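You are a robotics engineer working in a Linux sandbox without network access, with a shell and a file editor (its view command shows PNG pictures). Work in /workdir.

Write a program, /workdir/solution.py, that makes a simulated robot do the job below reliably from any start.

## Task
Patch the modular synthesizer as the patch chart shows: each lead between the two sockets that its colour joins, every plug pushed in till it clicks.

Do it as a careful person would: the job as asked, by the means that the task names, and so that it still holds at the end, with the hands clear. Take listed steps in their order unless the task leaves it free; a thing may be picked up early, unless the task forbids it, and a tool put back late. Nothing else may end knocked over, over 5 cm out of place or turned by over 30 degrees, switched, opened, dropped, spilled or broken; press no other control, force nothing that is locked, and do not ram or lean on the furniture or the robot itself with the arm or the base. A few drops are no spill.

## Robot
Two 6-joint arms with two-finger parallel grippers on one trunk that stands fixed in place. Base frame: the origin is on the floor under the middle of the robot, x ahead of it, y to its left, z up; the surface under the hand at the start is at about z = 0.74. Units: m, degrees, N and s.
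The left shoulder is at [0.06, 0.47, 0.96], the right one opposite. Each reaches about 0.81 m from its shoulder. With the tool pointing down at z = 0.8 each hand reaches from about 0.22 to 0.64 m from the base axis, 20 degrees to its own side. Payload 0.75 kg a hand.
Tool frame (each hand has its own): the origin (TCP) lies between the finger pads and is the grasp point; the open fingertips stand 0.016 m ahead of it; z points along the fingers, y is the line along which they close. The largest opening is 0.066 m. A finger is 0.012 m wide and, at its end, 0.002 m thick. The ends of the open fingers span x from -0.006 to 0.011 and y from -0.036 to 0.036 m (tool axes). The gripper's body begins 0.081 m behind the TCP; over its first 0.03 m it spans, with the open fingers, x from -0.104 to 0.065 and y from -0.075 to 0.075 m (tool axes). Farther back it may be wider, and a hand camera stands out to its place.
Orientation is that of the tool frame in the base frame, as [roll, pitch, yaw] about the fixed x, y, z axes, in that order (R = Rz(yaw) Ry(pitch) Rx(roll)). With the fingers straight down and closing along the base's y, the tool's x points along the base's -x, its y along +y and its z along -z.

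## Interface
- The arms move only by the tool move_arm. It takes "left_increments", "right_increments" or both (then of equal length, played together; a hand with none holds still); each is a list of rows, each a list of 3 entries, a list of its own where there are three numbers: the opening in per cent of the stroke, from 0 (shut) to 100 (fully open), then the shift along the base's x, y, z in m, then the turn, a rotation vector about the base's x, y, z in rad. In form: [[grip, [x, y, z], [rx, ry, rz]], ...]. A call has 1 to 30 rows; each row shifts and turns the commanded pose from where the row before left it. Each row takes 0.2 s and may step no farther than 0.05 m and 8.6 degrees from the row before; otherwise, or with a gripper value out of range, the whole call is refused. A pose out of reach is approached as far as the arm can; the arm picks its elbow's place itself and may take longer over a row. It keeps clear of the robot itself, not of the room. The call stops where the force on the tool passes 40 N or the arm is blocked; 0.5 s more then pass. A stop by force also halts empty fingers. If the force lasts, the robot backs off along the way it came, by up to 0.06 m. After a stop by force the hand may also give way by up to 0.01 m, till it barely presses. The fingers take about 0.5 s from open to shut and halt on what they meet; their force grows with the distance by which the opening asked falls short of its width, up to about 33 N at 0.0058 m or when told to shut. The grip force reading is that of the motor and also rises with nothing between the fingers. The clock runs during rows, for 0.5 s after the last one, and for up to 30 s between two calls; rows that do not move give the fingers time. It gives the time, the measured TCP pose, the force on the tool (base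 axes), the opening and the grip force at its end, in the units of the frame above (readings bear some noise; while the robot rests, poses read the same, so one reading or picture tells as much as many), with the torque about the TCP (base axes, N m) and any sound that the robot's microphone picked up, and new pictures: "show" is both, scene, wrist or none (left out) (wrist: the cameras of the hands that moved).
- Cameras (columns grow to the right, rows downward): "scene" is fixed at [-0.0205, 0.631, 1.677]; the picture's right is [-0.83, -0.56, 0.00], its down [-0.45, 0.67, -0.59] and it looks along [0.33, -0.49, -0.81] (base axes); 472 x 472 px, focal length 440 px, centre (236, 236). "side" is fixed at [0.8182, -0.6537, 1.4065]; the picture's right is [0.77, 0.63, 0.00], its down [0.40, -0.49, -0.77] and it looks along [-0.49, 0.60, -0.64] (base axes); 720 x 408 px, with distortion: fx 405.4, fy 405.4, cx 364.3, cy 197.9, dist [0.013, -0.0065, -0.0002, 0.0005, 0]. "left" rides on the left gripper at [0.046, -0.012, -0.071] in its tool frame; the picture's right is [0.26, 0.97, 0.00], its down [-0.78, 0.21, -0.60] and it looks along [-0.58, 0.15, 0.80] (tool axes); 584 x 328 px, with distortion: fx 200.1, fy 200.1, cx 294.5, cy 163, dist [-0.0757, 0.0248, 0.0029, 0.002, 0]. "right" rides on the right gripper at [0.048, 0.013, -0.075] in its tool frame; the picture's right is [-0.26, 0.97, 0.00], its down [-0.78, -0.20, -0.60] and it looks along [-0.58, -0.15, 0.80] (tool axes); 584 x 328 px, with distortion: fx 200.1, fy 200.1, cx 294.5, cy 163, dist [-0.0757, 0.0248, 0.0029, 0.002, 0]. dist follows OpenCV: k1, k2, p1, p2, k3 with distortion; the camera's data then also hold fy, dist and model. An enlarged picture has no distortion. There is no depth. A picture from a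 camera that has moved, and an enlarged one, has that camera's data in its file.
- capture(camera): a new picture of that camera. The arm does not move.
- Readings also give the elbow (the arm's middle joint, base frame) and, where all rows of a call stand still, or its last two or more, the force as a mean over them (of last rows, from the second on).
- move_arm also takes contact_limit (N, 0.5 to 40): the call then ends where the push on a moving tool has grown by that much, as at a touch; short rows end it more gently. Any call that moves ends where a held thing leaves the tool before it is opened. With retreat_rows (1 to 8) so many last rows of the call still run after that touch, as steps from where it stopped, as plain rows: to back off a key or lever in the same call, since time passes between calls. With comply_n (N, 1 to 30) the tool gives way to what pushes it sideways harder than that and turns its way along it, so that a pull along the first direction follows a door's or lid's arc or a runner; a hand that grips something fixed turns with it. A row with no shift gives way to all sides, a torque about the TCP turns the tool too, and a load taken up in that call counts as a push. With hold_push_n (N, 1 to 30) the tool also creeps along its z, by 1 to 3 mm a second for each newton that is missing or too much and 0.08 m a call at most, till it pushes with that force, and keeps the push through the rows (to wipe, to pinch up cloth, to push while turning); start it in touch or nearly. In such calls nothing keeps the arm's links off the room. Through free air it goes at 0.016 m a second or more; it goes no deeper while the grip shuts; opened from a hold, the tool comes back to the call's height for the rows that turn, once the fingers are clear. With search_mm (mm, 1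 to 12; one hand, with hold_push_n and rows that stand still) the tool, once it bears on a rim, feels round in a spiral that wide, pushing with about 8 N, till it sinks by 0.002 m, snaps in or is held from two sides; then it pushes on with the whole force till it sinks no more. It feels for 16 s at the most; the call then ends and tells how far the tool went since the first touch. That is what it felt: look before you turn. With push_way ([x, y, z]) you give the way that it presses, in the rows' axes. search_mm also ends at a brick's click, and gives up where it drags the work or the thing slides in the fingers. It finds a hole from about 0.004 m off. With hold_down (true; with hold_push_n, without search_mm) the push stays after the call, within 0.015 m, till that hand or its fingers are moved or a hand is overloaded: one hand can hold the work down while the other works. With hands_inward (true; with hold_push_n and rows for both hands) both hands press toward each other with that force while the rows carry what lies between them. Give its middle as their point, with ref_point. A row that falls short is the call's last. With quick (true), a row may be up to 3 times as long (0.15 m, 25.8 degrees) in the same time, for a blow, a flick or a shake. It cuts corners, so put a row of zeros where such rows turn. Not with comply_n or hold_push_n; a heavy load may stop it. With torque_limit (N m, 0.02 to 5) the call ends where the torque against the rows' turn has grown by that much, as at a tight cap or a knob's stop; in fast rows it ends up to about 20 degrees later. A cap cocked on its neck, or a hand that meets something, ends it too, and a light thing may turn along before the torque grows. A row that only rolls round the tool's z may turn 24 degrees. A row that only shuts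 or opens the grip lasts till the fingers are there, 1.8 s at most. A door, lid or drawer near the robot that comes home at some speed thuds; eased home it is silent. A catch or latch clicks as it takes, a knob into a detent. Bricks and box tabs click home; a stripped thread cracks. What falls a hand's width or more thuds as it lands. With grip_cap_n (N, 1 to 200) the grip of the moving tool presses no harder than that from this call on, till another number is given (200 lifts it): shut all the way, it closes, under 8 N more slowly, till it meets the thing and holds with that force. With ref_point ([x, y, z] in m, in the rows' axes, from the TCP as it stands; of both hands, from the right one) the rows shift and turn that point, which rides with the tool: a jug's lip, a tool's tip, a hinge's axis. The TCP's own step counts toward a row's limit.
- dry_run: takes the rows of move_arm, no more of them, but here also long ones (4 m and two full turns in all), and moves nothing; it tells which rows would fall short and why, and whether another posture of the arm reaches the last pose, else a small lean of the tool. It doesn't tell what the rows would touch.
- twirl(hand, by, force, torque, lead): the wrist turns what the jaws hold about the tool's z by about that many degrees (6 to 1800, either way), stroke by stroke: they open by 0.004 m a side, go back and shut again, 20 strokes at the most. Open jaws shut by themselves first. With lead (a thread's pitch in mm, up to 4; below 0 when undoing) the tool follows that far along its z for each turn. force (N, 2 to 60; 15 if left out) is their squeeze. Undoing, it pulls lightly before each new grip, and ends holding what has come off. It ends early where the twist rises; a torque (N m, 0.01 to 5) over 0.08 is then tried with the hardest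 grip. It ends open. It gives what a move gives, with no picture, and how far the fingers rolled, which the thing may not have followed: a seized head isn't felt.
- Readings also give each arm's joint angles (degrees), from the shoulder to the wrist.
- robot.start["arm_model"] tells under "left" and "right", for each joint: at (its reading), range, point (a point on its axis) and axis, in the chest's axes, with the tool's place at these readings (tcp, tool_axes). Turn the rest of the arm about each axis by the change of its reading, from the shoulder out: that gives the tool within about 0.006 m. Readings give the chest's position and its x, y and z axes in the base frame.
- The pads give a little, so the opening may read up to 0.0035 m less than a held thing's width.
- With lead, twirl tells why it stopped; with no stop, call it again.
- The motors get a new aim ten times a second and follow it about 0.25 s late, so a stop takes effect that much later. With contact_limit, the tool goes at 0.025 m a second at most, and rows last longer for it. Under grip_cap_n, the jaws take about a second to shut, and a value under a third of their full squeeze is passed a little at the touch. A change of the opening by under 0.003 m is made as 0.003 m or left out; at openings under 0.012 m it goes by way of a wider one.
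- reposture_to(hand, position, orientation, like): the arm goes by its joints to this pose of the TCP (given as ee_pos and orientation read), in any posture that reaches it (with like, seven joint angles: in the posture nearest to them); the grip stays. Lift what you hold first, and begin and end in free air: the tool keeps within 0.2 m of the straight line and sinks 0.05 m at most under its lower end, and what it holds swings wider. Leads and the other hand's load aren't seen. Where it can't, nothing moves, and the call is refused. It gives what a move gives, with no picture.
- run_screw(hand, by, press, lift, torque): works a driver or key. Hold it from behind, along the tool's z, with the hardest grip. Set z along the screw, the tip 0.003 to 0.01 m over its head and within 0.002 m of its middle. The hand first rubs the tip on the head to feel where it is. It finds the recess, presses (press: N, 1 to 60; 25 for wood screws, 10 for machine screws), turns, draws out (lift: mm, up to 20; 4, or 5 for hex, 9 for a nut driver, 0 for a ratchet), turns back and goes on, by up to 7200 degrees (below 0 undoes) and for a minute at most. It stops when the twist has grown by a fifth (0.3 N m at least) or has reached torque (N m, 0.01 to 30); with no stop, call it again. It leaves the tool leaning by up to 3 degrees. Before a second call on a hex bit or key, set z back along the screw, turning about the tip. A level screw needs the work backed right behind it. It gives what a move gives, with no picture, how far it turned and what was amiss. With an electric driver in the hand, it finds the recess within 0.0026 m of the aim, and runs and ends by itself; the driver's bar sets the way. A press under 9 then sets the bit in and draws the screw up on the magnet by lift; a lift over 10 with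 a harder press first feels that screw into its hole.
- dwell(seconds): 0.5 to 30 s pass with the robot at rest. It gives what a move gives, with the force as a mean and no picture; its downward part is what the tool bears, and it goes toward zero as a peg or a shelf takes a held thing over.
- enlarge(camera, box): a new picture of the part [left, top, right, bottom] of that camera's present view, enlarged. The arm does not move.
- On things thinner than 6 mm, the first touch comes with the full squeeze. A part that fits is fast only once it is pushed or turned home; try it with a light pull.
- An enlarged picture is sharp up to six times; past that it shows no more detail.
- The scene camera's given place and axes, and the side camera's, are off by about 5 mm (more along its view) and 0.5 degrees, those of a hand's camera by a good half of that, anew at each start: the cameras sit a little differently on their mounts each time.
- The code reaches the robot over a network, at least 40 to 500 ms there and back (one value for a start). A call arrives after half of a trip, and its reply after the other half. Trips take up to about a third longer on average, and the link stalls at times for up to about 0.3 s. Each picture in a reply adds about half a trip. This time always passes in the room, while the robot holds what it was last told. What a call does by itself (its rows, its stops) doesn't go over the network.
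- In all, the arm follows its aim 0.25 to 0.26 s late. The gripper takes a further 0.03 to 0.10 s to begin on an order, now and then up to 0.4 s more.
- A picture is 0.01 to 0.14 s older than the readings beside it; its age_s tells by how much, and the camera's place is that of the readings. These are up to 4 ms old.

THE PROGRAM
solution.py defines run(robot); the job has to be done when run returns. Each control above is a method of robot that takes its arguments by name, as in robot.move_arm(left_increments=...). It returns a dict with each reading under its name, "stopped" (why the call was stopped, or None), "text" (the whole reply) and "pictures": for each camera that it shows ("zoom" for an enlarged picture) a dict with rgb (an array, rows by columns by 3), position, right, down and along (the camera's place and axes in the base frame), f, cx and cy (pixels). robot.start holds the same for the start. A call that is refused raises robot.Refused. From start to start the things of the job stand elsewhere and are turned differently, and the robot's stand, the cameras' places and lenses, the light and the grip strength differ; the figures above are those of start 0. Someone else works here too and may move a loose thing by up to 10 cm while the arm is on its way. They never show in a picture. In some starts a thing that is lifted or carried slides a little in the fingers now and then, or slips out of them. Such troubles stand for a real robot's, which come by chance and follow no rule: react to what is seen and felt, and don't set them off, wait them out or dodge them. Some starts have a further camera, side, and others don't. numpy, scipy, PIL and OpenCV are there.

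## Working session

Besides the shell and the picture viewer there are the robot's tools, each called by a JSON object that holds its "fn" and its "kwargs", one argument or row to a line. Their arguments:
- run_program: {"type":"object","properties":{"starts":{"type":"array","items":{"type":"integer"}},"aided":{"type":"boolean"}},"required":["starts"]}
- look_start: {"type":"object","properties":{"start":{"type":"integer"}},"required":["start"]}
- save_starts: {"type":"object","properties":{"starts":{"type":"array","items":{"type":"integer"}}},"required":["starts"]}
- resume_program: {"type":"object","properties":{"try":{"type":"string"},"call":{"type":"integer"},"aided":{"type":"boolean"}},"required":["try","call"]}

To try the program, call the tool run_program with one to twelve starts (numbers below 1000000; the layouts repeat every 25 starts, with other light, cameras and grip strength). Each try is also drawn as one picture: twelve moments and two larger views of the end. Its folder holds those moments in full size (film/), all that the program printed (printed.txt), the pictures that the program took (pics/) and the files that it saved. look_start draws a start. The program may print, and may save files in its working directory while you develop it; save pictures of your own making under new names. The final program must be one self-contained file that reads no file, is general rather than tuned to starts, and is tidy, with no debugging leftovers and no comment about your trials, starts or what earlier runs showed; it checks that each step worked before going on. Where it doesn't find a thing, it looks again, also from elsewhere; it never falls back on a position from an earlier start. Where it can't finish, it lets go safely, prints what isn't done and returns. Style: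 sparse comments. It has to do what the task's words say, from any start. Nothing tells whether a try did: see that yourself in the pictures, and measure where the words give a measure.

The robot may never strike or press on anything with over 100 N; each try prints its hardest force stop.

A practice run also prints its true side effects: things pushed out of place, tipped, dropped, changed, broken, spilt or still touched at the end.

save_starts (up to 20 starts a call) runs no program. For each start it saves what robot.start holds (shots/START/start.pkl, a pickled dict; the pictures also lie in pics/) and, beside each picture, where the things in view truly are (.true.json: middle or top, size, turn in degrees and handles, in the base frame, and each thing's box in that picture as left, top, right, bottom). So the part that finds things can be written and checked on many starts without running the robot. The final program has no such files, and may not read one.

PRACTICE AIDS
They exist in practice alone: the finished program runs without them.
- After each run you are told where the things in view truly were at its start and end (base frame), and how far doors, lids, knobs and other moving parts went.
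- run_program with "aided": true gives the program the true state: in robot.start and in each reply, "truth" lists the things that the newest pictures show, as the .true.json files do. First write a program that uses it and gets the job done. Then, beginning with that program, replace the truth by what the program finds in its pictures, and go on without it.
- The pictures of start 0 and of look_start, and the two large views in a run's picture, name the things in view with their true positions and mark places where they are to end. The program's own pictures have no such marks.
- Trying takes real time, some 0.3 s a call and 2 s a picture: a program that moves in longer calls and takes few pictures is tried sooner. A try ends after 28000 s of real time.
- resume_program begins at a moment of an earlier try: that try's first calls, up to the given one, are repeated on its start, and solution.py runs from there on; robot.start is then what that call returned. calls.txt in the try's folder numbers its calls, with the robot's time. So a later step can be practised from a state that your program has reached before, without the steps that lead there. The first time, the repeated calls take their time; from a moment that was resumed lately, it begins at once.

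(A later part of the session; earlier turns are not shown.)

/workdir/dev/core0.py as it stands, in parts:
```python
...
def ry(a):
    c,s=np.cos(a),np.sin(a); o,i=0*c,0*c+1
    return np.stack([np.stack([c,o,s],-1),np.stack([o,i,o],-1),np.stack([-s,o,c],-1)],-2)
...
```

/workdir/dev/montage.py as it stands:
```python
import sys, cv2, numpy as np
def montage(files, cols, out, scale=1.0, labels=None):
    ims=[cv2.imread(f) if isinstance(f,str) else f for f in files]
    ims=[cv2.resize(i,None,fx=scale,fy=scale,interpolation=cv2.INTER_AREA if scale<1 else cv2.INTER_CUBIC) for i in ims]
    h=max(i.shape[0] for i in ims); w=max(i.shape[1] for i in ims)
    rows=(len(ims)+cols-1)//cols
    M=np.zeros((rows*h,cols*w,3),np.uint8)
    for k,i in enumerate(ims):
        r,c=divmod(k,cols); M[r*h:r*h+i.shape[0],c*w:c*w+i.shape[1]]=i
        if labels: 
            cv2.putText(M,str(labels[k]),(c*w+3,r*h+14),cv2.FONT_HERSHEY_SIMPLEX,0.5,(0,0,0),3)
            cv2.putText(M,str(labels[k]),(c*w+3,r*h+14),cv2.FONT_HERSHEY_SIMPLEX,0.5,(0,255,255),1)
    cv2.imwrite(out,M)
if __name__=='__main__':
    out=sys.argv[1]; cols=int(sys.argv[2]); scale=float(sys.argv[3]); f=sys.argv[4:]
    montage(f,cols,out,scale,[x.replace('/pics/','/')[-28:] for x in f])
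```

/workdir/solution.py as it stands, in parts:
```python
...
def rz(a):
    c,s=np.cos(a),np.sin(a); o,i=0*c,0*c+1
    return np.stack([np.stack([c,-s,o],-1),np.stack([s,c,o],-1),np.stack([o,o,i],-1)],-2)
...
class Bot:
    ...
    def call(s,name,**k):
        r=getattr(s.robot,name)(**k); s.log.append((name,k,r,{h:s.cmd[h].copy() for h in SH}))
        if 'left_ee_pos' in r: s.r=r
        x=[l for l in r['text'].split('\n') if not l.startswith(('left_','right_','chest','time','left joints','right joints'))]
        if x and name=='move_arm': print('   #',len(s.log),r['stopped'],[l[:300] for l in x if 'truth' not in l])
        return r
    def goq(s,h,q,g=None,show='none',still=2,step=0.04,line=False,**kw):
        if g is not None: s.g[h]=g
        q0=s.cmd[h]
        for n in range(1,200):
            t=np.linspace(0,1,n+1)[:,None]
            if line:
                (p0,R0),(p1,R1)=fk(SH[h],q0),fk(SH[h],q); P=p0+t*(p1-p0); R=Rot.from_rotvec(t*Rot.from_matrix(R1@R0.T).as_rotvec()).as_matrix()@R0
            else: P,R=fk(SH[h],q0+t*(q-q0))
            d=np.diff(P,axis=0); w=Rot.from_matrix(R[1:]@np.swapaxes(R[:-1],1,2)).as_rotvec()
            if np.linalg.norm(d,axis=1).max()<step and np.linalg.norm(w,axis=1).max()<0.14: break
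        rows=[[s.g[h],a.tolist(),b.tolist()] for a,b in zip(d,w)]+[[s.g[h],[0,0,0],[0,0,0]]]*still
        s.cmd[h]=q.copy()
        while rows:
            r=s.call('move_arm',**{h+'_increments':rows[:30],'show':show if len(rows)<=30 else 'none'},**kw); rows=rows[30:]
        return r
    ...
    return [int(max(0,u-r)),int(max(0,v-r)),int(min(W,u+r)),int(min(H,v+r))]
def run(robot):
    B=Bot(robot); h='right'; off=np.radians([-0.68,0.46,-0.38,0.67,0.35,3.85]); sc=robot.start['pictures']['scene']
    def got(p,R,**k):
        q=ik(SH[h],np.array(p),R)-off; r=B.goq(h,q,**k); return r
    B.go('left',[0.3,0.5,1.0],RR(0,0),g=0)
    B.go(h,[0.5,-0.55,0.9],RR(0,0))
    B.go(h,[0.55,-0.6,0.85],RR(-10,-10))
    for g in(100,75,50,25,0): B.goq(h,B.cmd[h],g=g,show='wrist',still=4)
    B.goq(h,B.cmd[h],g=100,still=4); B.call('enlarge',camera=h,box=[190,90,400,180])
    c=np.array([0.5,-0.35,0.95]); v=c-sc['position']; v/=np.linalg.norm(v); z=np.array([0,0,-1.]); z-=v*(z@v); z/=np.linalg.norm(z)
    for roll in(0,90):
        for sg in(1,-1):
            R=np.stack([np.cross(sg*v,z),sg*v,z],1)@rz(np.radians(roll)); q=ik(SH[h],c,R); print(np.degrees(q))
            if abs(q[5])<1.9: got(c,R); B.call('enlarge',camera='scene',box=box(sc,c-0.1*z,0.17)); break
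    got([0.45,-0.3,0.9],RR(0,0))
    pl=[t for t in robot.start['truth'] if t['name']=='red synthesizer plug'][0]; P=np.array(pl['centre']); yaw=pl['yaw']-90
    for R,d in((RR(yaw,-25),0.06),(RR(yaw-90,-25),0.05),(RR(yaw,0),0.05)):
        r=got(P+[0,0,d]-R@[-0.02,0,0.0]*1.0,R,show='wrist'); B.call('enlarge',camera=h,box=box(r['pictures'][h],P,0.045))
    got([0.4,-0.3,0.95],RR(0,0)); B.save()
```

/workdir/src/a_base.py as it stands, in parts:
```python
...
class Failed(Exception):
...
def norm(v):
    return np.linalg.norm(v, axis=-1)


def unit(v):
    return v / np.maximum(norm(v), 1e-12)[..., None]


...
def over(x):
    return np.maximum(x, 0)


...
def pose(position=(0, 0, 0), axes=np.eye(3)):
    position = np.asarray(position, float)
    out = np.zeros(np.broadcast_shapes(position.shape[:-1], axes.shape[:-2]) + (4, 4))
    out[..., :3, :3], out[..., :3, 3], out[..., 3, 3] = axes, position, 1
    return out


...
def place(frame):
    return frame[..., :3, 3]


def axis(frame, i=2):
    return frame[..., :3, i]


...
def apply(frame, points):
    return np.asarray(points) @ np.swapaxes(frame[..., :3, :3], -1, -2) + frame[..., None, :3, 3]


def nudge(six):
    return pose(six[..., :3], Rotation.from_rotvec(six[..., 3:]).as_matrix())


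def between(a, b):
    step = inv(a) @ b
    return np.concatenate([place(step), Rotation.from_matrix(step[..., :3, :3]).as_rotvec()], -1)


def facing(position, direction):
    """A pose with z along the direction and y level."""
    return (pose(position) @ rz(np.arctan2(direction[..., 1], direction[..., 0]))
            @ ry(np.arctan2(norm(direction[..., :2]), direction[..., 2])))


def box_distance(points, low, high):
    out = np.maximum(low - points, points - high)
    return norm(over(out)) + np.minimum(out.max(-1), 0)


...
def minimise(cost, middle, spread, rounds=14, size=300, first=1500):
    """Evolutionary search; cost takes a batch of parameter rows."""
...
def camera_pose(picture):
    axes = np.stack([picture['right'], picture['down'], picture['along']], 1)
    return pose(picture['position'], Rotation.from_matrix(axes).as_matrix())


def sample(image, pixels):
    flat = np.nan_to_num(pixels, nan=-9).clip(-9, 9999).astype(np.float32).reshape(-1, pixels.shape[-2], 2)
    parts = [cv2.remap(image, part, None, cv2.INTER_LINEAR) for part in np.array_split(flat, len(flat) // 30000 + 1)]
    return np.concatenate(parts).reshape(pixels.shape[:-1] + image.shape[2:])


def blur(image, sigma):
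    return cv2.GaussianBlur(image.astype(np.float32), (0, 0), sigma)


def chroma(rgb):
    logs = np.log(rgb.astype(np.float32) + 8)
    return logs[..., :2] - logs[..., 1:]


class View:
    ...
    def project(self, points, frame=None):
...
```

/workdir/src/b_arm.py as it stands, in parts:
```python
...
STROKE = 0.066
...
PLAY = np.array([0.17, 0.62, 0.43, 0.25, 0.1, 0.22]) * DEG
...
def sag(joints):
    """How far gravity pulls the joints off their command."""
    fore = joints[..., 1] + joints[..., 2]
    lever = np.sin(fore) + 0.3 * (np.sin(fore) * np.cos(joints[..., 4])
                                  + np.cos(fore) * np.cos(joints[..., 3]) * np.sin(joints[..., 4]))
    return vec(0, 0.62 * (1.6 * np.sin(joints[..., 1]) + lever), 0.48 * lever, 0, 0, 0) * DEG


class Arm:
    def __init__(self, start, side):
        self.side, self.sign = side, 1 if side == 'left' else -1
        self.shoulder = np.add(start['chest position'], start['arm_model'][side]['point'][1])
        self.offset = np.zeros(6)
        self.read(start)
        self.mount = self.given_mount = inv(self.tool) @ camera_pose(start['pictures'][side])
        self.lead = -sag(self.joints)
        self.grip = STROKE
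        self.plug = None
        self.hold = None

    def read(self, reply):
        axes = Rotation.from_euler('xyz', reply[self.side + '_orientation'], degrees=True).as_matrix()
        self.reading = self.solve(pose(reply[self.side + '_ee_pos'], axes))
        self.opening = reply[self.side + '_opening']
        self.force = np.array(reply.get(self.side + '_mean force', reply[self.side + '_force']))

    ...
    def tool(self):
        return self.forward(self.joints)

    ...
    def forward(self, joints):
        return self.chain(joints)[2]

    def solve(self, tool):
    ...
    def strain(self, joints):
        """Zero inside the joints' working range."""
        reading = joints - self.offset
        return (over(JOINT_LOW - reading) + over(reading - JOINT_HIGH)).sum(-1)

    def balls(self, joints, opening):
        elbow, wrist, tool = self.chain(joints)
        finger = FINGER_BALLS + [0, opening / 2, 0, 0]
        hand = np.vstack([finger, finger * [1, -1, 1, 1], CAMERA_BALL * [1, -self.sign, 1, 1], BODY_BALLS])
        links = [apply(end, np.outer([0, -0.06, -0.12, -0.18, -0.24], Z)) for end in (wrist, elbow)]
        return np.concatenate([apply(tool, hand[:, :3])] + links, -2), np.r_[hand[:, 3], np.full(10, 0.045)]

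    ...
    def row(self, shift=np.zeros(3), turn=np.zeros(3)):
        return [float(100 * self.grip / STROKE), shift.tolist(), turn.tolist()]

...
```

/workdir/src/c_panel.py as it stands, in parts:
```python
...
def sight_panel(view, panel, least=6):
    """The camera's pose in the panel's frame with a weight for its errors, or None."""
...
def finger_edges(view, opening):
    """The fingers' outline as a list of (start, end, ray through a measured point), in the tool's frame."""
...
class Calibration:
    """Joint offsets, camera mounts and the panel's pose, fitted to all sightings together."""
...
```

```bash
cd /workdir/src
cat > d_plug.py <<'E'


# ---------------------------------------------------------------- plugs
# A plug's pose has its origin in the middle of the barrel and z toward the tip of the pin.

BARREL_RADIUS, BARREL_END, PIN_RADIUS, TIP, BOOT_END = 0.00725, 0.018, 0.003175, 0.048, -0.028
PLUG_BALLS = np.array([[0, 0, z, BARREL_RADIUS if z < BARREL_END else PIN_RADIUS]
                       for z in (-0.022, -0.011, 0, 0.011, 0.024, 0.034, 0.045)])
# Middle and spread of log(red / green) and log(green / blue), and the least brightness.
COLOURS = {'red': ((1.45, 0.3), (0.65, 0.45), 70), 'orange': ((0.8, 1.25), (0.36, 0.65), 110),
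           'yellow': ((0.22, 1.45), (0.24, 0.75), 90), 'green': ((-0.8, 0.8), (0.65, 0.75), 30),
           'blue': ((-0.6, -0.8), (0.55, 0.5), 40)}


def colour_map(rgb, colour):
    middle, spread, least = COLOURS[colour]
    rgb = blur(rgb, 0.7)
    return np.clip((1.25 - norm((chroma(rgb) - middle) / spread)) * 2, 0, 1).astype(np.float32) * np.clip(
        (rgb.max(-1) - least) / (0.4 * least) + 0.5, 0, 1)


def outline(plugs, view, radius, back, front, count):
    """Pixels round the outline of a cylinder on the plug's axis, and their outward normals."""
    middle, along = place(plugs)[..., None, :], axis(plugs)[..., None, :]
    sight = place(view.pose) - middle
    height = dot(sight, along)
    toward = sight - height[..., None] * along
    graze = np.arccos(np.minimum(radius / norm(toward), 1))
    toward, share, flat = unit(toward), (np.arange(count) + 0.5) / count, np.zeros_like(graze)

    def rim(seen):
        return np.where(seen, graze + share * 2 * (np.pi - graze), graze * (1 - 2 * share))

    angles = np.stack([graze + 0 * share, rim(height > front), -graze + 0 * share, rim(height < back)[..., ::-1]], -2)
    heights = np.stack([back + share * (front - back), front + 0 * share, front - share * (front - back), back + 0 * share])
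    middle, along, toward = middle[..., None, :], along[..., None, :], toward[..., None, :]
    radii = radius * np.array([1, 0.96, 1, 0.96])[:, None, None]
    pixels = view.project(middle + heights[..., None] * along + radii * (
        np.cos(angles)[..., None] * toward + np.sin(angles)[..., None] * np.cross(along, toward)))
    return pixels, unit(np.gradient(pixels, axis=-2))[..., ::-1] * [-1, 1]


def vary(base, values):
    return base @ pose(values[..., :3]) @ rx(values[..., 3]) @ ry(values[..., 4])


class PlugPicture:
    """Judges how well poses of a plug of one colour agree with a picture."""

    def __init__(self, view, colour, near):
        self.view = view
        self.radius = view.f[0] * BARREL_RADIUS / max((inv(view.pose) @ np.r_[near, 1])[2], 0.03)
        self.colour = colour_map(view.rgb, colour)
        self.soft = blur(self.colour, max(0.2 * self.radius, 0.5))
        self.light = blur(view.rgb.max(2), max(0.08 * self.radius, 0.5))
        self.smooth = blur(view.rgb, 0.8)

    def agreement(self, plugs):
        pixels, normals = outline(plugs, self.view, BARREL_RADIUS, -BARREL_END, BARREL_END, 6)
        reach = max(0.3 * self.radius, 1.2) * normals
        contrast = (sample(self.soft, pixels - reach) - sample(self.soft, pixels + reach)).mean(-1) @ [0.3, 0.2, 0.3, 0.2]
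        spots = self.view.project(apply(plugs, np.outer([-0.011, 0, 0.011, -0.032, -0.036, 0.032, 0.036, -0.025, 0.025], Z)))
        colour, light = sample(self.colour, spots), np.log(sample(self.light, spots) + 20)
        tail = colour[..., 3:5].mean(-1) - colour[..., 5:7].mean(-1) + np.clip(light[..., 8] - light[..., 7], -1, 1)
        return contrast + 0.2 * colour[..., :3].mean(-1) + 0.1 * tail

    def contour(self, plug):
        barrel = outline(plug, self.view, BARREL_RADIUS, -BARREL_END, BARREL_END, 14)
        pin = outline(plug, self.view, PIN_RADIUS, BARREL_END + 0.005, TIP - 0.004, 14)
        return [np.nan_to_num(np.concatenate([a, b[::2]])).reshape(-1, 2) for a, b in zip(barrel, pin)]

    def edges(self, plug, width):
        """The colour edges nearest to the outline, with their normals and weights."""
        pixels, normals = self.contour(plug)
        across = np.linspace(-1, 1, 33) * max(width * self.radius, 2.5)
        line = pixels[:, None] + across[:, None] * normals[:, None]
        slope = norm(np.gradient(sample(self.smooth, line), across, axis=1))
        peak = (slope * np.exp(-2 * (across / across[-1]) ** 2)).argmax(1)
        top = slope[np.arange(len(peak)), peak]
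        share = over(slope - 0.5 * top[:, None]) * (abs(across - across[peak, None]) < 2.5) + 1e-9
        colour = sample(self.colour, line)
        weight = np.clip(top / 6 - 0.5, 0, 1) * ((line > 2) & (line < self.view.size - 3)).all((1, 2))
        weight[:56] *= np.clip(colour[:56, :6].mean(1) - colour[:56, -4:].mean(1), 0, 1)
        weight[56:] *= 0.6 * (1 - colour[56:].max(1))
        return pixels + normals * (share @ across / share.sum(1))[:, None], normals, weight


def fit_plug(views, colour, base, spread):
    """The plug's pose within about spread (shifts, then turns about x and y) of base, and a score near 1 if sure."""
    pictures = [PlugPicture(view, colour, place(base)) for view in views]
    spread = np.array(spread, float)

    def cost(values):
        plugs = vary(base, values)
        return 0.02 * ((values / spread) ** 2).sum(-1) - np.mean([p.agreement(plugs) for p in pictures], 0)

    values, _ = minimise(cost, np.zeros(5), spread, rounds=16)
    for width in (0.4, 0.25, 0.18):
        edges = [p.edges(vary(base, values), width) for p in pictures]

        def misfit(x):
            return np.concatenate([x / spread * 1.5] + [
                dot(p.contour(vary(base, x))[0] - found, normals) * weight / (0.3 + 0.012 * p.radius)
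                for p, (found, normals, weight) in zip(pictures, edges)])

        values = least_squares(misfit, values, loss='cauchy', x_scale=[0.001] * 3 + [0.03] * 2, max_nfev=12).x
    plug = vary(base, values)
    return plug, float(min(p.agreement(plug) for p in pictures))


def barrels(view, colour, height):
    """Rays to the patches of a colour that are too thick to be cable, the thickest first."""
    thick = ndimage.distance_transform_edt(cv2.morphologyEx(
        (colour_map(view.rgb, colour) > 0.4).astype(np.uint8), cv2.MORPH_CLOSE, np.ones((3, 3))))
    thick = blur(thick, 1.5)
    peaks = np.argwhere((thick == ndimage.maximum_filter(thick, 7)) & (thick > 1.2))
    if not len(peaks):
        return []
    rays = view.rays(peaks[:, ::-1])
    reach = (height - place(view.pose)[2]) / np.minimum(rays[:, 2], -0.05)
    ratio = thick[tuple(peaks.T)] * reach * (rays @ axis(view.pose)) / view.f[0] / BARREL_RADIUS
    return [rays[i] for i in np.argsort(-ratio) if 0.5 < ratio[i] < 2.5]
E
cat > /workdir/dev/draw.py <<'E'
def draw_plug(view,plug,im=None,s=1):
    if im is None: im=cv2.resize(view.rgb[...,::-1].copy(),None,fx=s,fy=s,interpolation=cv2.INTER_CUBIC)
    P=PlugPicture(view,'red',place(plug)); px,n=P.contour(plug)
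    t=view.project(apply(plug,np.outer([TIP,BOOT_END],Z)))
    for k,p in enumerate(np.vstack([px,t])):
        if np.isfinite(p).all() and abs(p).max()<5000: cv2.circle(im,tuple((((p+.5)*s-.5)*16).astype(int).tolist()),14 if k<len(px) else 40,(255,255,0),-1,cv2.LINE_AA,4)
    return im
E
cat > /workdir/dev/t2.py <<'E'
import sys,pickle,time; sys.path.insert(0,'/workdir/dev')
exec(''.join(open(f'/workdir/src/{f}.py').read() for f in ('a_base','b_arm','c_panel','d_plug','../dev/draw')))
from montage import montage
np.set_printoptions(precision=2,suppress=True,linewidth=200)
st,L=pickle.load(open(f'/workdir/runs/005_start11/log.pkl','rb'))
a=Arm(st,'right'); a.offset=np.array([-0.62,0.23,0.1,1,0.31,3.95])*DEG; a.mount=a.given_mount.copy(); a.mount[:3,3]=[.04701,.01186,-.07734]
print([t for t in st['truth'] if t['name'].startswith('red synthesizer plug')])
ims=[]
for n,k,r,cmd in L[15:]:
    if 'left_ee_pos' in r: a.read(r)
    for nm,p in r['pictures'].items():
        v=View(p,a.tool@a.mount); im=None; done=[]
        for ray in barrels(v,'red',0.7473):
            c=place(v.pose)+ray*(0.7473-place(v.pose)[2])/ray[2]
            if any(norm(c-d)<0.02 for d in done): continue
            t=time.time(); pl,s=fit_plug([v],'red',facing(c,X),[0.001,0.015,0.015,3.3,0.02]); t=time.time()-t; done.append(place(pl))
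            p2,s2=fit_plug([v],'red',pl,[0.01,0.005,0.005,0.2,0.2])
            print(nm,place(pl)*1000,np.arctan2(axis(pl)[1],axis(pl)[0])/DEG,'%.2f %.1fs'%(s,t),'| free',place(p2)*1000,axis(p2)[2]/DEG,'%.2f'%s2)
            im=draw_plug(v,p2,im,1.5)
        if im is not None: ims.append(im)
montage(ims,2,'/workdir/view/m1.png')
E
cd /workdir; python3 dev/t2.py
```

```text
[{'name': 'red synthesizer plug', 'centre': [0.508, -0.253, 0.747], 'size': [0.015, 0.015, 0.076], 'yaw': 118.0, 'tilt': 90, 'foot_top_z': [0.739, 0.756]}, {'name': 'red synthesizer plug', 'centre': [0.534, -0.288, 0.747], 'size': [0.015, 0.015, 0.076], 'yaw': 123.0, 'tilt': 90, 'foot_top_z': [0.739, 0.756]}]
right [ 498.53 -259.56  745.3 ] 27.89538058282578 1.02 0.1s | free [ 498.94 -259.4   743.43] -4.831417998081519 1.03
right [ 524.19 -295.35  745.57] 32.597548187772865 1.02 0.1s | free [ 524.51 -295.49  744.75] -1.7301428601852538 1.02
zoom [ 524.6  -295.2   744.67] 33.09235068829868 1.09 0.1s | free [ 524.72 -295.26  744.35] -2.0469000593287587 1.09
zoom [ 498.76 -259.3   745.5 ] 27.568764173032754 1.05 0.1s | free [ 498.78 -259.29  745.38] -0.07618188782167179 1.05
right [ 523.19 -295.88  743.16] 33.18271182129036 1.03 0.1s | free [ 523.2  -296.51  742.16] 4.778543114885624 1.04
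zoom [ 523.09 -294.76  745.02] 32.932804430352135 1.07 0.1s | free [ 523.11 -294.77  744.97] -0.8520993794000347 1.07
right [ 525.32 -295.23  744.03] 33.35472088681778 0.95 0.1s | free [ 528.97 -295.13  739.82] -2.063098686769853 0.99
right [ 499.31 -259.03  744.38] 27.64910404169069 1.15 0.1s | free [ 499.63 -258.93  743.52] 2.5400079730115657 1.15
zoom [ 499.15 -258.94  745.08] 27.702090381973374 1.12 0.1s | free [ 499.18 -258.93  744.99] 0.18993903869330203 1.12
zoom [ 524.65 -294.82  745.04] 33.50274665259249 0.93 0.1s | free [ 524.45 -294.78  745.37] -1.2393783002092114 0.93
```

View /workdir/view/m1.png

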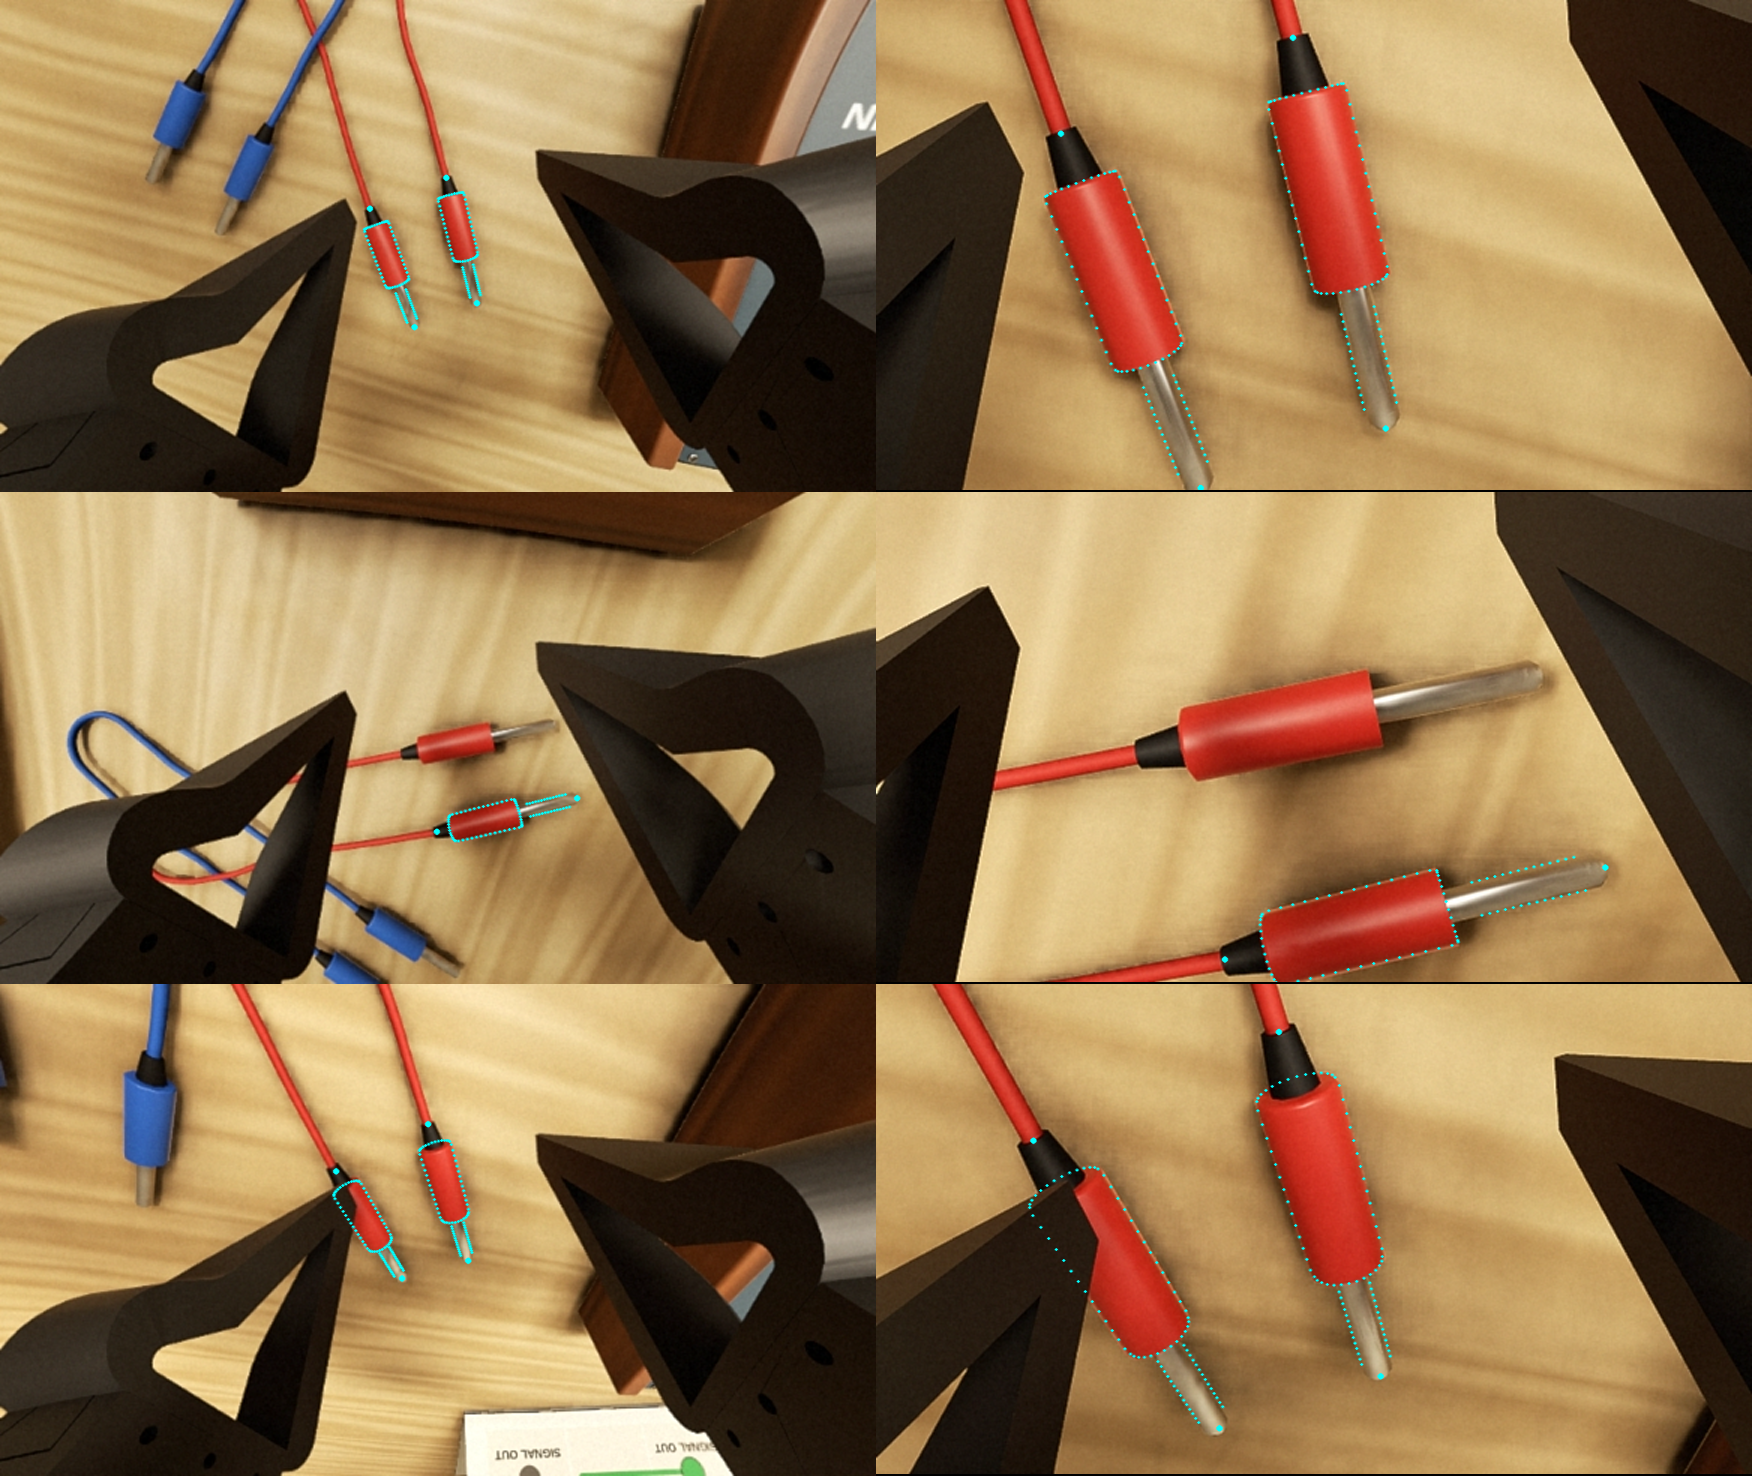

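```bash
cd /workdir/src
cat > e_rig.py <<'E'


# ---------------------------------------------------------------- moving and looking

class Rig:
    """The two arms and what they have to keep clear of."""

    def __init__(self, robot):
        self.robot = robot
        self.left, self.right = self.arms = [Arm(robot.start, side) for side in ('left', 'right')]
        self.panel = pose([0.48, 0, 0.8])
        self.chart = None
        self.seated = {}

    @property
    def table(self):
        return place(self.panel)[2] - PANEL_HEIGHT

    def other(self, arm):
        return self.right if arm is self.left else self.left

    def call(self, name, **arguments):
        reply = getattr(self.robot, name)(**arguments)
        if 'left_ee_pos' in reply:
            for arm in self.arms:
                arm.read(reply)
        return reply

    def room(self, points):
        """Distance from points to the table, the synthesizer with its knobs and plugs, and the chart."""
        local = (points - place(self.panel)) @ self.panel[:3, :3]
        gap = np.minimum(points[..., 2] - self.table, box_distance(local, CASE_LOW, CASE_HIGH))
        posts = [(knob, 0.011, 0.017) for knob in KNOBS] + [(SOCKETS[key], BARREL_RADIUS, 0.052) for key in self.seated]
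        near = gap < 0.11
        close, least = local[near], gap[near]
        for foot, radius, height in posts:
            aside = np.hypot(close[:, 0] - foot[0], close[:, 1] - foot[1]) - radius
            above = close[:, 2] - height
            least = np.minimum(least, np.hypot(over(aside), over(above)) + np.minimum(np.maximum(aside, above), 0))
        gap[near] = least
        return np.minimum(gap, self.chart_distance(points))

    def chart_distance(self, points):
        return np.maximum(np.maximum(0.68 - points[..., 0], points[..., 2] - 1.0), abs(points[..., 1]) - 0.3)

    def body(self, arm, joints, opening=None, hold=None):
        points, radii = arm.balls(joints, arm.opening if opening is None else opening)
        radii = radii + np.minimum(0.3 * radii, 0.006)
        if hold is not None:
            points = np.concatenate([points, apply(arm.forward(joints) @ hold, PLUG_BALLS[:, :3])], -2)
            radii = np.r_[radii, PLUG_BALLS[:, 3]]
        return points, radii

    def clearance(self, body, against=None):
        points, radii = body
        gap = (self.room(points) - radii).min(-1)
        return gap if against is None else np.minimum(gap, apart(body, against))

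    def standing(self, arm):
        return self.body(arm, arm.joints, hold=arm.hold)

    def play(self, arm, rows, **options):
        while True:
            last = len(rows) <= 30
            reply = self.call('move_arm', **{arm.side + '_increments': rows[:30]},
                              **{k: v for k, v in options.items() if last or k != 'show'})
            if last or reply['stopped']:
                return reply
            rows = rows[30:]

    def follow(self, arm, path, speed=0.2, **options):
        rows, command = arm.rows(path, speed)
        reply = self.play(arm, rows + [arm.row()], **options)
        slack = np.clip(command - arm.reading + sag(arm.joints), -1.3 * PLAY, 1.3 * PLAY)
        arm.lead = -sag(arm.joints) + (0 if reply['stopped'] else slack)
        return reply

    def glide(self, arm, tool, speed=0.08, **options):
        """A straight move of the tool."""
        start = arm.tool
        path = arm.solve(start @ nudge(np.linspace(0, 1, 21)[1:, None] * between(start, tool)))
        if path[:, 2].min() < 8 * DEG or abs(np.diff(np.vstack([arm.joints, path]), axis=0)).max() > 0.5:
            raise Failed('a straight move is out of reach')
        return self.follow(arm, path, speed, **options)

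    def settle(self, arm, tool, tolerance=0.0008, tries=3, speed=0.08):
        for attempt in range(tries + 1):
            miss = between(arm.tool, tool)
            if norm(miss[:3]) < tolerance and norm(miss[3:]) < 1.5 * DEG or attempt == tries:
                return norm(miss[:3])
            if self.glide(arm, tool, speed)['stopped']:
                raise Failed('the %s hand met something' % arm.side)

    def set_grip(self, arm, opening, **options):
        arm.grip = opening
        return self.play(arm, [arm.row()] * 2, **options)

    def route(self, arm, goal, tether=None):
        start, against = arm.joints, self.standing(self.other(arm))
        opening = max(arm.opening, arm.grip)

        def paths(bends, count):
            t = np.linspace(0, 1, count + 1)[1:, None]
            return (start + t * (goal - start) + 3 * t * (1 - t) ** 2 * bends[..., None, :6]
                    + 3 * t * t * (1 - t) * bends[..., None, 6:])

        def gaps(joints):
            return self.clearance(self.body(arm, joints, opening, arm.hold), against)

        ends = np.minimum(gaps(np.array([start, goal])), 0.035)
        share = np.linspace(0, 1, 21)[1:]
        span = max(abs(goal - start).max(), 0.02) * 0.08
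        wanted = np.minimum(0.035, np.minimum(ends[0] + share * span, ends[1] + (1 - share) * span)) - 0.002
        allowed = max(arm.strain(start), arm.strain(goal)) + 0.01

        def faults(bends):
            joints = paths(bends, 20)
            out = over(wanted - gaps(joints)).max(-1) + 0.1 * over(arm.strain(joints) - allowed).max(-1)
            if tether is not None:
                reach = norm(place(arm.forward(joints)) - tether)
                out += over(reach - np.maximum(reach[..., [0, -1]].max(-1, keepdims=True), 0.3)).max(-1) * 0.3
            return out

        bends = np.zeros(12)
        if faults(bends) > 0.004:
            bends, _ = minimise(lambda b: 100 * faults(b) + 0.3 * norm(b * np.tile([1, 1, 1, 0.4, 0.4, 0.2], 2)),
                                bends, np.full(12, 0.7), rounds=12, size=50, first=150)
            if gaps(paths(bends, 40)).min() < min(ends.min(), 0.004) - 0.004:
                raise Failed('no free way for the %s arm' % arm.side)
        return paths(bends, 40)

    def travel(self, arm, goal, tether=None, speed=0.2, **options):
        reply = self.follow(arm, self.route(arm, goal, tether), speed, **options)
        if reply['stopped']:
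            raise Failed('the %s arm was stopped: %s' % (arm.side, reply['stopped']))
        return reply

    def view(self, arm, reply=None):
        reply = reply or self.call('capture', camera=arm.side)
        return View(reply['pictures'][arm.side], arm.tool @ arm.mount)

    def zoom(self, arm, points, margin):
        """An enlarged picture from a hand's camera that takes in the points."""
        camera, lens = arm.tool @ arm.mount, arm.lens
        pixels = np.nan_to_num(lens.project(np.reshape(points, (-1, 3)), camera))
        pad = lens.f[0] * margin / norm(np.reshape(points, (-1, 3)) - place(camera)).min()
        half = np.minimum(np.maximum(np.ptp(pixels, axis=0) / 2 + pad, lens.size / 12), lens.size / 2 - 1)
        middle = np.clip((pixels.min(0) + pixels.max(0)) / 2, half, lens.size - 1 - half)
        box = np.r_[middle - half, middle + half].round().astype(int).tolist()
        return View(self.call('enlarge', camera=arm.side, box=box)['pictures']['zoom'], camera)

    def viewpoint(self, arm, point, distance, azimuth=None, tilt=25 * DEG, roll=0.0, aim=-13 * DEG):
        """Joint angles from which the hand's camera sees a point, the tool about as azimuth, tilt and roll say."""
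        if azimuth is None:
            azimuth = np.arctan2(*(point - arm.shoulder)[1::-1])
        wish, against = np.array([azimuth, tilt, roll, distance]), self.standing(self.other(arm))

        def joints(x):
            return arm.solve(pose(point) @ rz(x[..., 0]) @ ry(np.pi - x[..., 1]) @ rz(x[..., 2])
                             @ pose(-place(arm.mount) - x[..., 3:] * vec(np.sin(aim), 0, np.cos(aim))))

        def cost(x):
            q = joints(x)
            gap = self.clearance(self.body(arm, q, max(arm.opening, arm.grip), arm.hold), against)
            return 30 * arm.strain(q) + 300 * over(0.025 - gap) + (((x - wish) * [1, 1.5, 0.7, 8]) ** 2).sum(-1)

        best, _ = minimise(cost, wish, [1.2, 0.7, 1.5, 0.6 * distance], rounds=8, size=100, first=400)
        if arm.strain(joints(best)) > 0.02:
            raise Failed('no view for the %s hand' % arm.side)
        return joints(best)

    def look(self, arm, point, distance, **wish):
        return self.view(arm, self.travel(arm, self.viewpoint(arm, point, distance, **wish), show='wrist'))

    def park(self, arm):
        self.travel(arm, arm.solve(pose(arm.shoulder + [0.3, -0.04 * arm.sign, 0]) @ ry(np.pi)))

    def calibrate(self):
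        calibration = Calibration(self.arms, self.panel)
        for arm in self.arms:
            self.park(arm)
        for arm in self.arms:
            for shift in ([0.45, 0.03, -0.06], [0.5, 0.1, -0.08], [0.4, -0.05, -0.04]):
                tool = pose(arm.shoulder + np.multiply(shift, [1, arm.sign, 1])) @ ry(190 * DEG)
                picture = self.travel(arm, arm.solve(tool), show='wrist')['pictures'][arm.side]
                edges = finger_edges(View(picture, arm.given_mount), arm.opening)
                if edges and len(edges[0]) > 45:
                    calibration.edges.append((arm, *edges))
                    break
            calibration.solve()
            arm.grip, seen = 0.012, 0
            for aside, distance, swing, tilt, roll in SURVEY:
                point = apply(self.panel, [[-0.02, aside * arm.sign, 0]])[0]
                azimuth = np.arctan2(*(point - arm.shoulder)[1::-1]) + swing * DEG * arm.sign
                view = self.look(arm, point, distance, azimuth=azimuth, tilt=tilt * DEG, roll=roll * DEG * arm.sign)
                sighting = sight_panel(view, self.panel, 7 if seen > 1 else 10)
                if sighting and (seen < 2 or norm(place(self.panel @ sighting[0]) - place(view.pose)) < 0.015):
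                    calibration.sightings.append((arm, arm.reading, *sighting))
                    self.panel, seen = calibration.solve(), seen + 1
                if seen == 7:
                    break
            if seen < 4:
                raise Failed('the panel was not found')
            self.park(arm)


# Views of the panel: place along it, distance, and the tool's swing, tilt and roll.
SURVEY = [(0, 0.33, 0, 25, 0), (0, 0.27, 0, 35, 50), (0.04, 0.2, 25, 30, -50), (0, 0.19, 0, 40, 0), (0.05, 0.2, -25, 20, 100),
          (0.03, 0.22, 0, 55, -120), (0, 0.21, -10, 55, 150), (0, 0.38, 0, 30, 20), (0.05, 0.25, 15, 15, 0),
          (0, 0.25, -15, 35, -30), (-0.03, 0.28, 0, 45, 30), (0.03, 0.18, 10, 30, 40)]


def apart(body, other):
    (a, a_radii), (b, b_radii) = body, other
    squares = dot(a, a)[..., :, None] + dot(b, b)[..., None, :] - 2 * a @ np.swapaxes(b, -1, -2)
    return (np.sqrt(over(squares)) - a_radii[:, None] - b_radii).min((-1, -2))
E
python3 - <<'E'
import re
p='/workdir/src/b_arm.py'; s=open(p).read()
s=s.replace("        self.lead = -sag(self.joints)\n","        self.lens = View(start['pictures'][side], self.mount)\n        self.lead = -sag(self.joints)\n")
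open(p,'w').write(s)
E
cat > /workdir/dev/harness.py <<'E'


# ======== development harness ========
import pickle, time, traceback, os
np.set_printoptions(precision=2, suppress=True, linewidth=220)


def _pack(reply):
    out = dict(reply)
    out['pictures'] = {k: dict(p, rgb=cv2.imencode('.png', np.ascontiguousarray(p['rgb']))[1]) for k, p in reply.get('pictures', {}).items()}
    return out


class Recorder:
    def __init__(self, robot):
        self.inner, self.start, self.Refused, self.n, self.time = robot, robot.start, robot.Refused, 0, 0
        self.file = open('log.pkl', 'wb'); pickle.dump(_pack(robot.start), self.file)
        self.last = robot.start

    def __getattr__(self, name):
        def call(**k):
            r = getattr(self.inner, name)(**k); self.n += 1
            pickle.dump((name, k, _pack(r)), self.file); self.file.flush()
            self.time = r.get('time', self.time); self.last = r
            x = [l for l in r['text'].split('\n') if not l.startswith(('left_', 'right_', 'chest', 'time', 'left joints', 'right joints', 'truth'))]
            if x and name == 'move_arm': note('#', r['stopped'], [l[:400] for l in x])
            return r
        return call


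_REC = [None]
def note(*a):
    r = _REC[0]
    line = ' '.join([('[%d %.0fs]' % (r.n, r.time)) if r else ''] + [('%.2f' % x) if isinstance(x, float) else str(x) for x in a])
    with open('notes.txt', 'a') as f: f.write(line + '\n')
    if os.environ.get('ECHO'): print(line)


def checkpoint(job):
    r = job.robot; job.robot = None
    pickle.dump({k: v for k, v in job.__dict__.items()} if False else _plain(job), open('state_%d.pkl' % r.n, 'wb')); job.robot = r
    note('checkpoint')


def _plain(x, memo=None):
    memo = {} if memo is None else memo
    if id(x) in memo: return memo[id(x)]
    if type(x).__module__ == Rig.__module__:
        out = memo[id(x)] = {'__class__': type(x).__name__}
        out.update({k: _plain(v, memo) for k, v in x.__dict__.items()}); return out
    if isinstance(x, list): return [_plain(v, memo) for v in x]
    if isinstance(x, dict): return {k: _plain(v, memo) for k, v in x.items()}
    return x


def _rich(x, memo):
    if id(x) in memo: return memo[id(x)]
    if isinstance(x, dict) and '__class__' in x:
        out = memo[id(x)] = object.__new__(globals()[x['__class__']])
        out.__dict__.update({k: _rich(v, memo) for k, v in x.items() if k != '__class__'}); return out
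    if isinstance(x, list): return [_rich(v, memo) for v in x]
    if isinstance(x, dict): return {k: _rich(v, memo) for k, v in x.items()}
    return x


def restore(path, robot):
    job = _rich(pickle.load(open(path, 'rb')), {}); job.robot = robot
    return job


def snap(job, point, half=0.2):
    """Outside pictures for the developer."""
    for cam in ('scene', 'side'):
        if cam not in _CAMS: continue
        v = View(_CAMS[cam], camera_pose(_CAMS[cam])); u = v.project(np.array([point]))[0]; r = v.f[0] * half / norm(point - place(v.pose))
        box = np.r_[np.clip(u - r, 0, v.size - 10), np.clip(u + r, 10, v.size)].astype(int).tolist()
        p = job.robot.enlarge(camera=cam, box=box)['pictures']['zoom']
        cv2.imwrite('snap_%03d_%s.jpg' % (job.robot.n, cam), p['rgb'][..., ::-1])


_CAMS = {}
def run(robot):
    _REC[0] = rec = robot if hasattr(robot, 'is_replay') else Recorder(robot)
    _CAMS.update(robot.start['pictures'])
    try:
        experiment(rec)
    except Exception:
        note(traceback.format_exc()); print(traceback.format_exc()[-600:])
E
cat > /workdir/dev/build.py <<'E'
import sys,glob
parts=sorted(glob.glob('/workdir/src/[a-z]_*.py'))
s=''.join(open(f).read() for f in parts)
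if len(sys.argv)>1:
    s=s.replace('def run(robot):','def real_run(robot):')+open('/workdir/dev/harness.py').read()+'\n'+open(sys.argv[1]).read()
else:
    s='\n'.join(l for l in s.split('\n') if not l.rstrip().endswith('#dev'))
open('/workdir/solution.py','w').write(s); compile(s,'solution.py','exec'); print(len(s.split('\n')),'lines')
E
cat > /workdir/dev/fake.py <<'E'
"""A crude kinematic stand-in for the robot and a replayer of logs."""
import pickle, numpy as np, cv2
def unpack(r):
    r=dict(r); r['pictures']={k:dict(p,rgb=cv2.imdecode(p['rgb'],1)) for k,p in r.get('pictures',{}).items()}; return r
def load(run):
    f=open(f'/workdir/runs/{run}/log.pkl','rb'); st=unpack(pickle.load(f)); L=[]
    while True:
        try: L.append(pickle.load(f))
        except (EOFError,pickle.UnpicklingError): break
    return st,L
class End(BaseException): pass
class Replay:
    is_replay=True
    class Refused(Exception): pass
    def __init__(s,run,n=0,stop=None): s.start,s.L=load(run); s.n=n; s.time=0; s.stop=stop or len(s.L); s.last=s.start
    def __getattr__(s,name):
        def call(**k):
            if s.n>=s.stop: raise End('end of log')
            nm,kk,r=s.L[s.n]; s.n+=1
            if nm!=name: raise End(f'call {s.n}: log has {nm}, asked {name}')
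            s.time=r.get('time',s.time); s.last=unpack(r); return s.last
        return call
E
cat > /workdir/dev/x4.py <<'E'
def experiment(robot):
    R=Rig(robot); R.calibrate()
    note('panel',place(R.panel)*1000,[a.offset/DEG for a in R.arms],[place(a.mount)*1000 for a in R.arms])
    checkpoint(R)
    for a in R.arms:
        a.grip=0.012
        for d,t,ro in((0.4,70,0),(0.33,60,0)):
            v=R.look(a,np.array([0.78,place(R.panel)[1],0.87]),d,tilt=t*DEG,roll=ro*DEG); note('chart',v.pose.tolist())
        a.grip=STROKE
        for y in(0.28,0.5):
            v=R.look(a,np.array([0.5,y*a.sign,0.745]),0.3,tilt=0.0,aim=-22*DEG); note('table',v.pose.tolist())
            for c in COLOURS:
                done=[]
                for ray in barrels(v,c,R.table+BARREL_RADIUS)[:6]:
                    p=place(v.pose)+ray*(R.table+BARREL_RADIUS-place(v.pose)[2])/ray[2]
                    if any(norm(p-d)<0.02 for d in done): continue
                    pl,s=fit_plug([v],c,facing(p,X),[0.001,0.015,0.015,3.3,0.02]); done.append(place(pl))
                    note('   ',c,place(pl)*1000,float(np.arctan2(axis(pl)[1],axis(pl)[0])/DEG),s)
        R.park(a)
E
cd /workdir; python3 dev/build.py dev/x4.py; cat > dev/t3.py <<'E'
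import sys,pickle,time; sys.path.insert(0,'/workdir/dev')
exec(open('/workdir/solution.py').read())
class Fake:
    def __init__(s,n): s.start=pickle.load(open(f'/workdir/shots/{n}/start.pkl','rb'))
R=Rig(Fake(0))
for a in R.arms:
    g=a.solve(pose(a.shoulder + [0.3, -0.04 * a.sign, 0]) @ ry(np.pi)); t=time.time(); p=R.route(a,g); rows,c=a.rows(p,0.2); print(len(rows),time.time()-t,g/DEG); a.reading=g
for arm in R.arms:
    g=arm.reading
    for aside, distance, swing, tilt, roll in SURVEY:
        point = apply(R.panel, [[-0.02, aside * arm.sign, 0]])[0]
        azimuth = np.arctan2(*(point - arm.shoulder)[1::-1]) + swing * DEG * arm.sign
        t=time.time(); q=R.viewpoint(arm, point, distance, azimuth=azimuth, tilt=tilt * DEG, roll=roll * DEG * arm.sign); t1=time.time()
        p=R.route(arm,q); rows,c=arm.rows(p,0.2); arm.reading=q; print(q/DEG,place(arm.tool),len(rows),'%.2f %.2f'%(t1-t,time.time()-t1),max(norm(np.array(r[2])) for r in rows),max(norm(np.array(r[1])) for r in rows))
    arm.reading=g
E
python3 dev/t3.py
```

```text
892 lines
2 0.003518819808959961 [ -7.59   4.06 106.45   0.    69.49  -7.59]
12 0.002928495407104492 [  7.59   4.06 106.45  -0.    69.49   7.59]
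[-48.03  20.15  79.44  -0.8   55.42   1.86] [0.38 0.11 1.02] 10 0.04 0.00 0.10777644027329325 0.034649801483368714
[-46.92  22.5   91.36  -2.94  31.2   54.7 ] [0.4  0.1  0.96] 8 0.02 0.00 0.11110077043454483 0.01143741577349016
[-55.53  33.55  83.73  25.49  39.86 -99.9 ] [0.4  0.07 0.9 ] 20 0.02 0.00 0.10883838170701757 0.0037812674042840342
[-48.11  33.8   90.45  -3.31  16.15   4.11] [0.42 0.06 0.89] 12 0.03 0.00 0.11033903498680919 0.005080152476384868
[-41.68  40.9   65.07 -11.65  57.04 134.59] [0.45 0.08 0.92] 19 0.03 0.00 0.11196441735594155 0.005529465452361279
[-53.82  24.96 117.11 149.09  17.5   85.49] [0.36 0.11 0.88] 22 0.03 0.00 0.10869899059712393 0.020690994246208228
[ -43.34   30.45  108.62 -133.64   18.45  -65.37] [0.4  0.09 0.88] 67 0.03 0.44 0.11356647445316254 0.008365333517155701
[-45.58   8.05  90.85  -2.56  51.19  25.07] [0.36 0.15 1.04] 35 0.02 0.00 0.11177148787144384 0.01806882931242231
[-48.43  35.81  63.78   4.76  66.12 -18.44] [0.42 0.09 0.96] 7 0.02 0.00 0.10068466199311352 0.017829515647563153
[-40.68  26.71  90.14 -25.19  33.09  11.46] [0.42 0.1  0.93] 5 0.02 0.00 0.09094410647613141 0.012564540845005884
[-47.1   19.88 101.6  -14.32  16.36  49.09] [0.39 0.1  0.94] 9 0.02 0.00 0.10381062155628572 0.007386182974276431
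[-50.26  37.23  79.21  11.02  34.65  19.99] [0.43 0.06 0.9 ] 3 0.02 0.00 0.09748296107263292 0.028125245687293743
[47.73 20.94 79.01  0.96 55.06 -2.23] [ 0.39 -0.11  1.01] 10 0.02 0.00 0.10806875227118916 0.03480131417723712
[ 46.94  23.52  90.33   2.93  31.21 -54.68] [ 0.4  -0.09  0.96] 8 0.02 0.00 0.11215070209315972 0.015628575746658182
[ 55.11  33.93  84.02 -25.62  39.09  99.82] [ 0.4  -0.08  0.9 ] 20 0.02 0.00 0.10889932269155966 0.007806006303976322
[47.86 34.88 89.04  3.71 16.66 -6.31] [ 0.43 -0.06  0.89] 12 0.03 0.00 0.11287908092365877 0.010105196840565647
[  42.1    41.51   64.73   11.55   56.68 -134.2 ] [ 0.45 -0.08  0.92] 19 0.02 0.00 0.11052221957961249 0.004791296494491425
[  53.8    25.66  116.67 -149.78   17.54  -77.78] [ 0.36 -0.11  0.88] 21 0.02 0.00 0.10970250978899397 0.02164832238867878
[ 43.95  31.23 108.05 135.36  18.32  64.02] [ 0.4  -0.08  0.88] 66 0.02 0.33 0.11342167491466575 0.009225824364295353
[ 45.39   8.97  90.32   2.71  50.81 -25.36] [ 0.37 -0.15  1.04] 35 0.02 0.00 0.11168126161914722 0.014201136067020483
[48.09 36.4  63.6  -4.68 65.68 18.09] [ 0.42 -0.09  0.96] 7 0.02 0.00 0.10174600305555608 0.019773543718937484
[ 40.5   27.66  89.45  25.51  32.93 -11.94] [ 0.42 -0.1   0.93] 4 0.02 0.00 0.11193803368693589 0.01422150704106908
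[ 47.58  21.48  99.9   11.64  16.53 -43.87] [ 0.39 -0.09  0.94] 8 0.02 0.00 0.11118554003894389 0.005300644922484075
[ 50.06  38.22  78.07 -10.8   34.77 -20.36] [ 0.43 -0.06  0.89] 3 0.02 0.00 0.09496964731370128 0.027873007631009653
```

```bash
cd /workdir; python3 - <<'E'
p='/workdir/src/e_rig.py'; s=open(p).read()
s=s.replace("(0, 0.19, 0, 40, 0), (0.05, 0.2, -25, 20, 100),\n          (0.03, 0.22, 0, 55, -120), (0, 0.21, -10, 55, 150),","(0.04, 0.22, 0, 25, -130),\n          (0, 0.19, 0, 30, 0), (0.05, 0.2, -25, 20, 90), (0, 0.21, -10, 35, 140),")
open(p,'w').write(s)
E
python3 dev/build.py dev/x4.py; wc -l src/*
```

```text
892 lines
  180 src/a_base.py
  118 src/b_arm.py
  147 src/c_panel.py
  122 src/d_plug.py
  216 src/e_rig.py
  783 total
```

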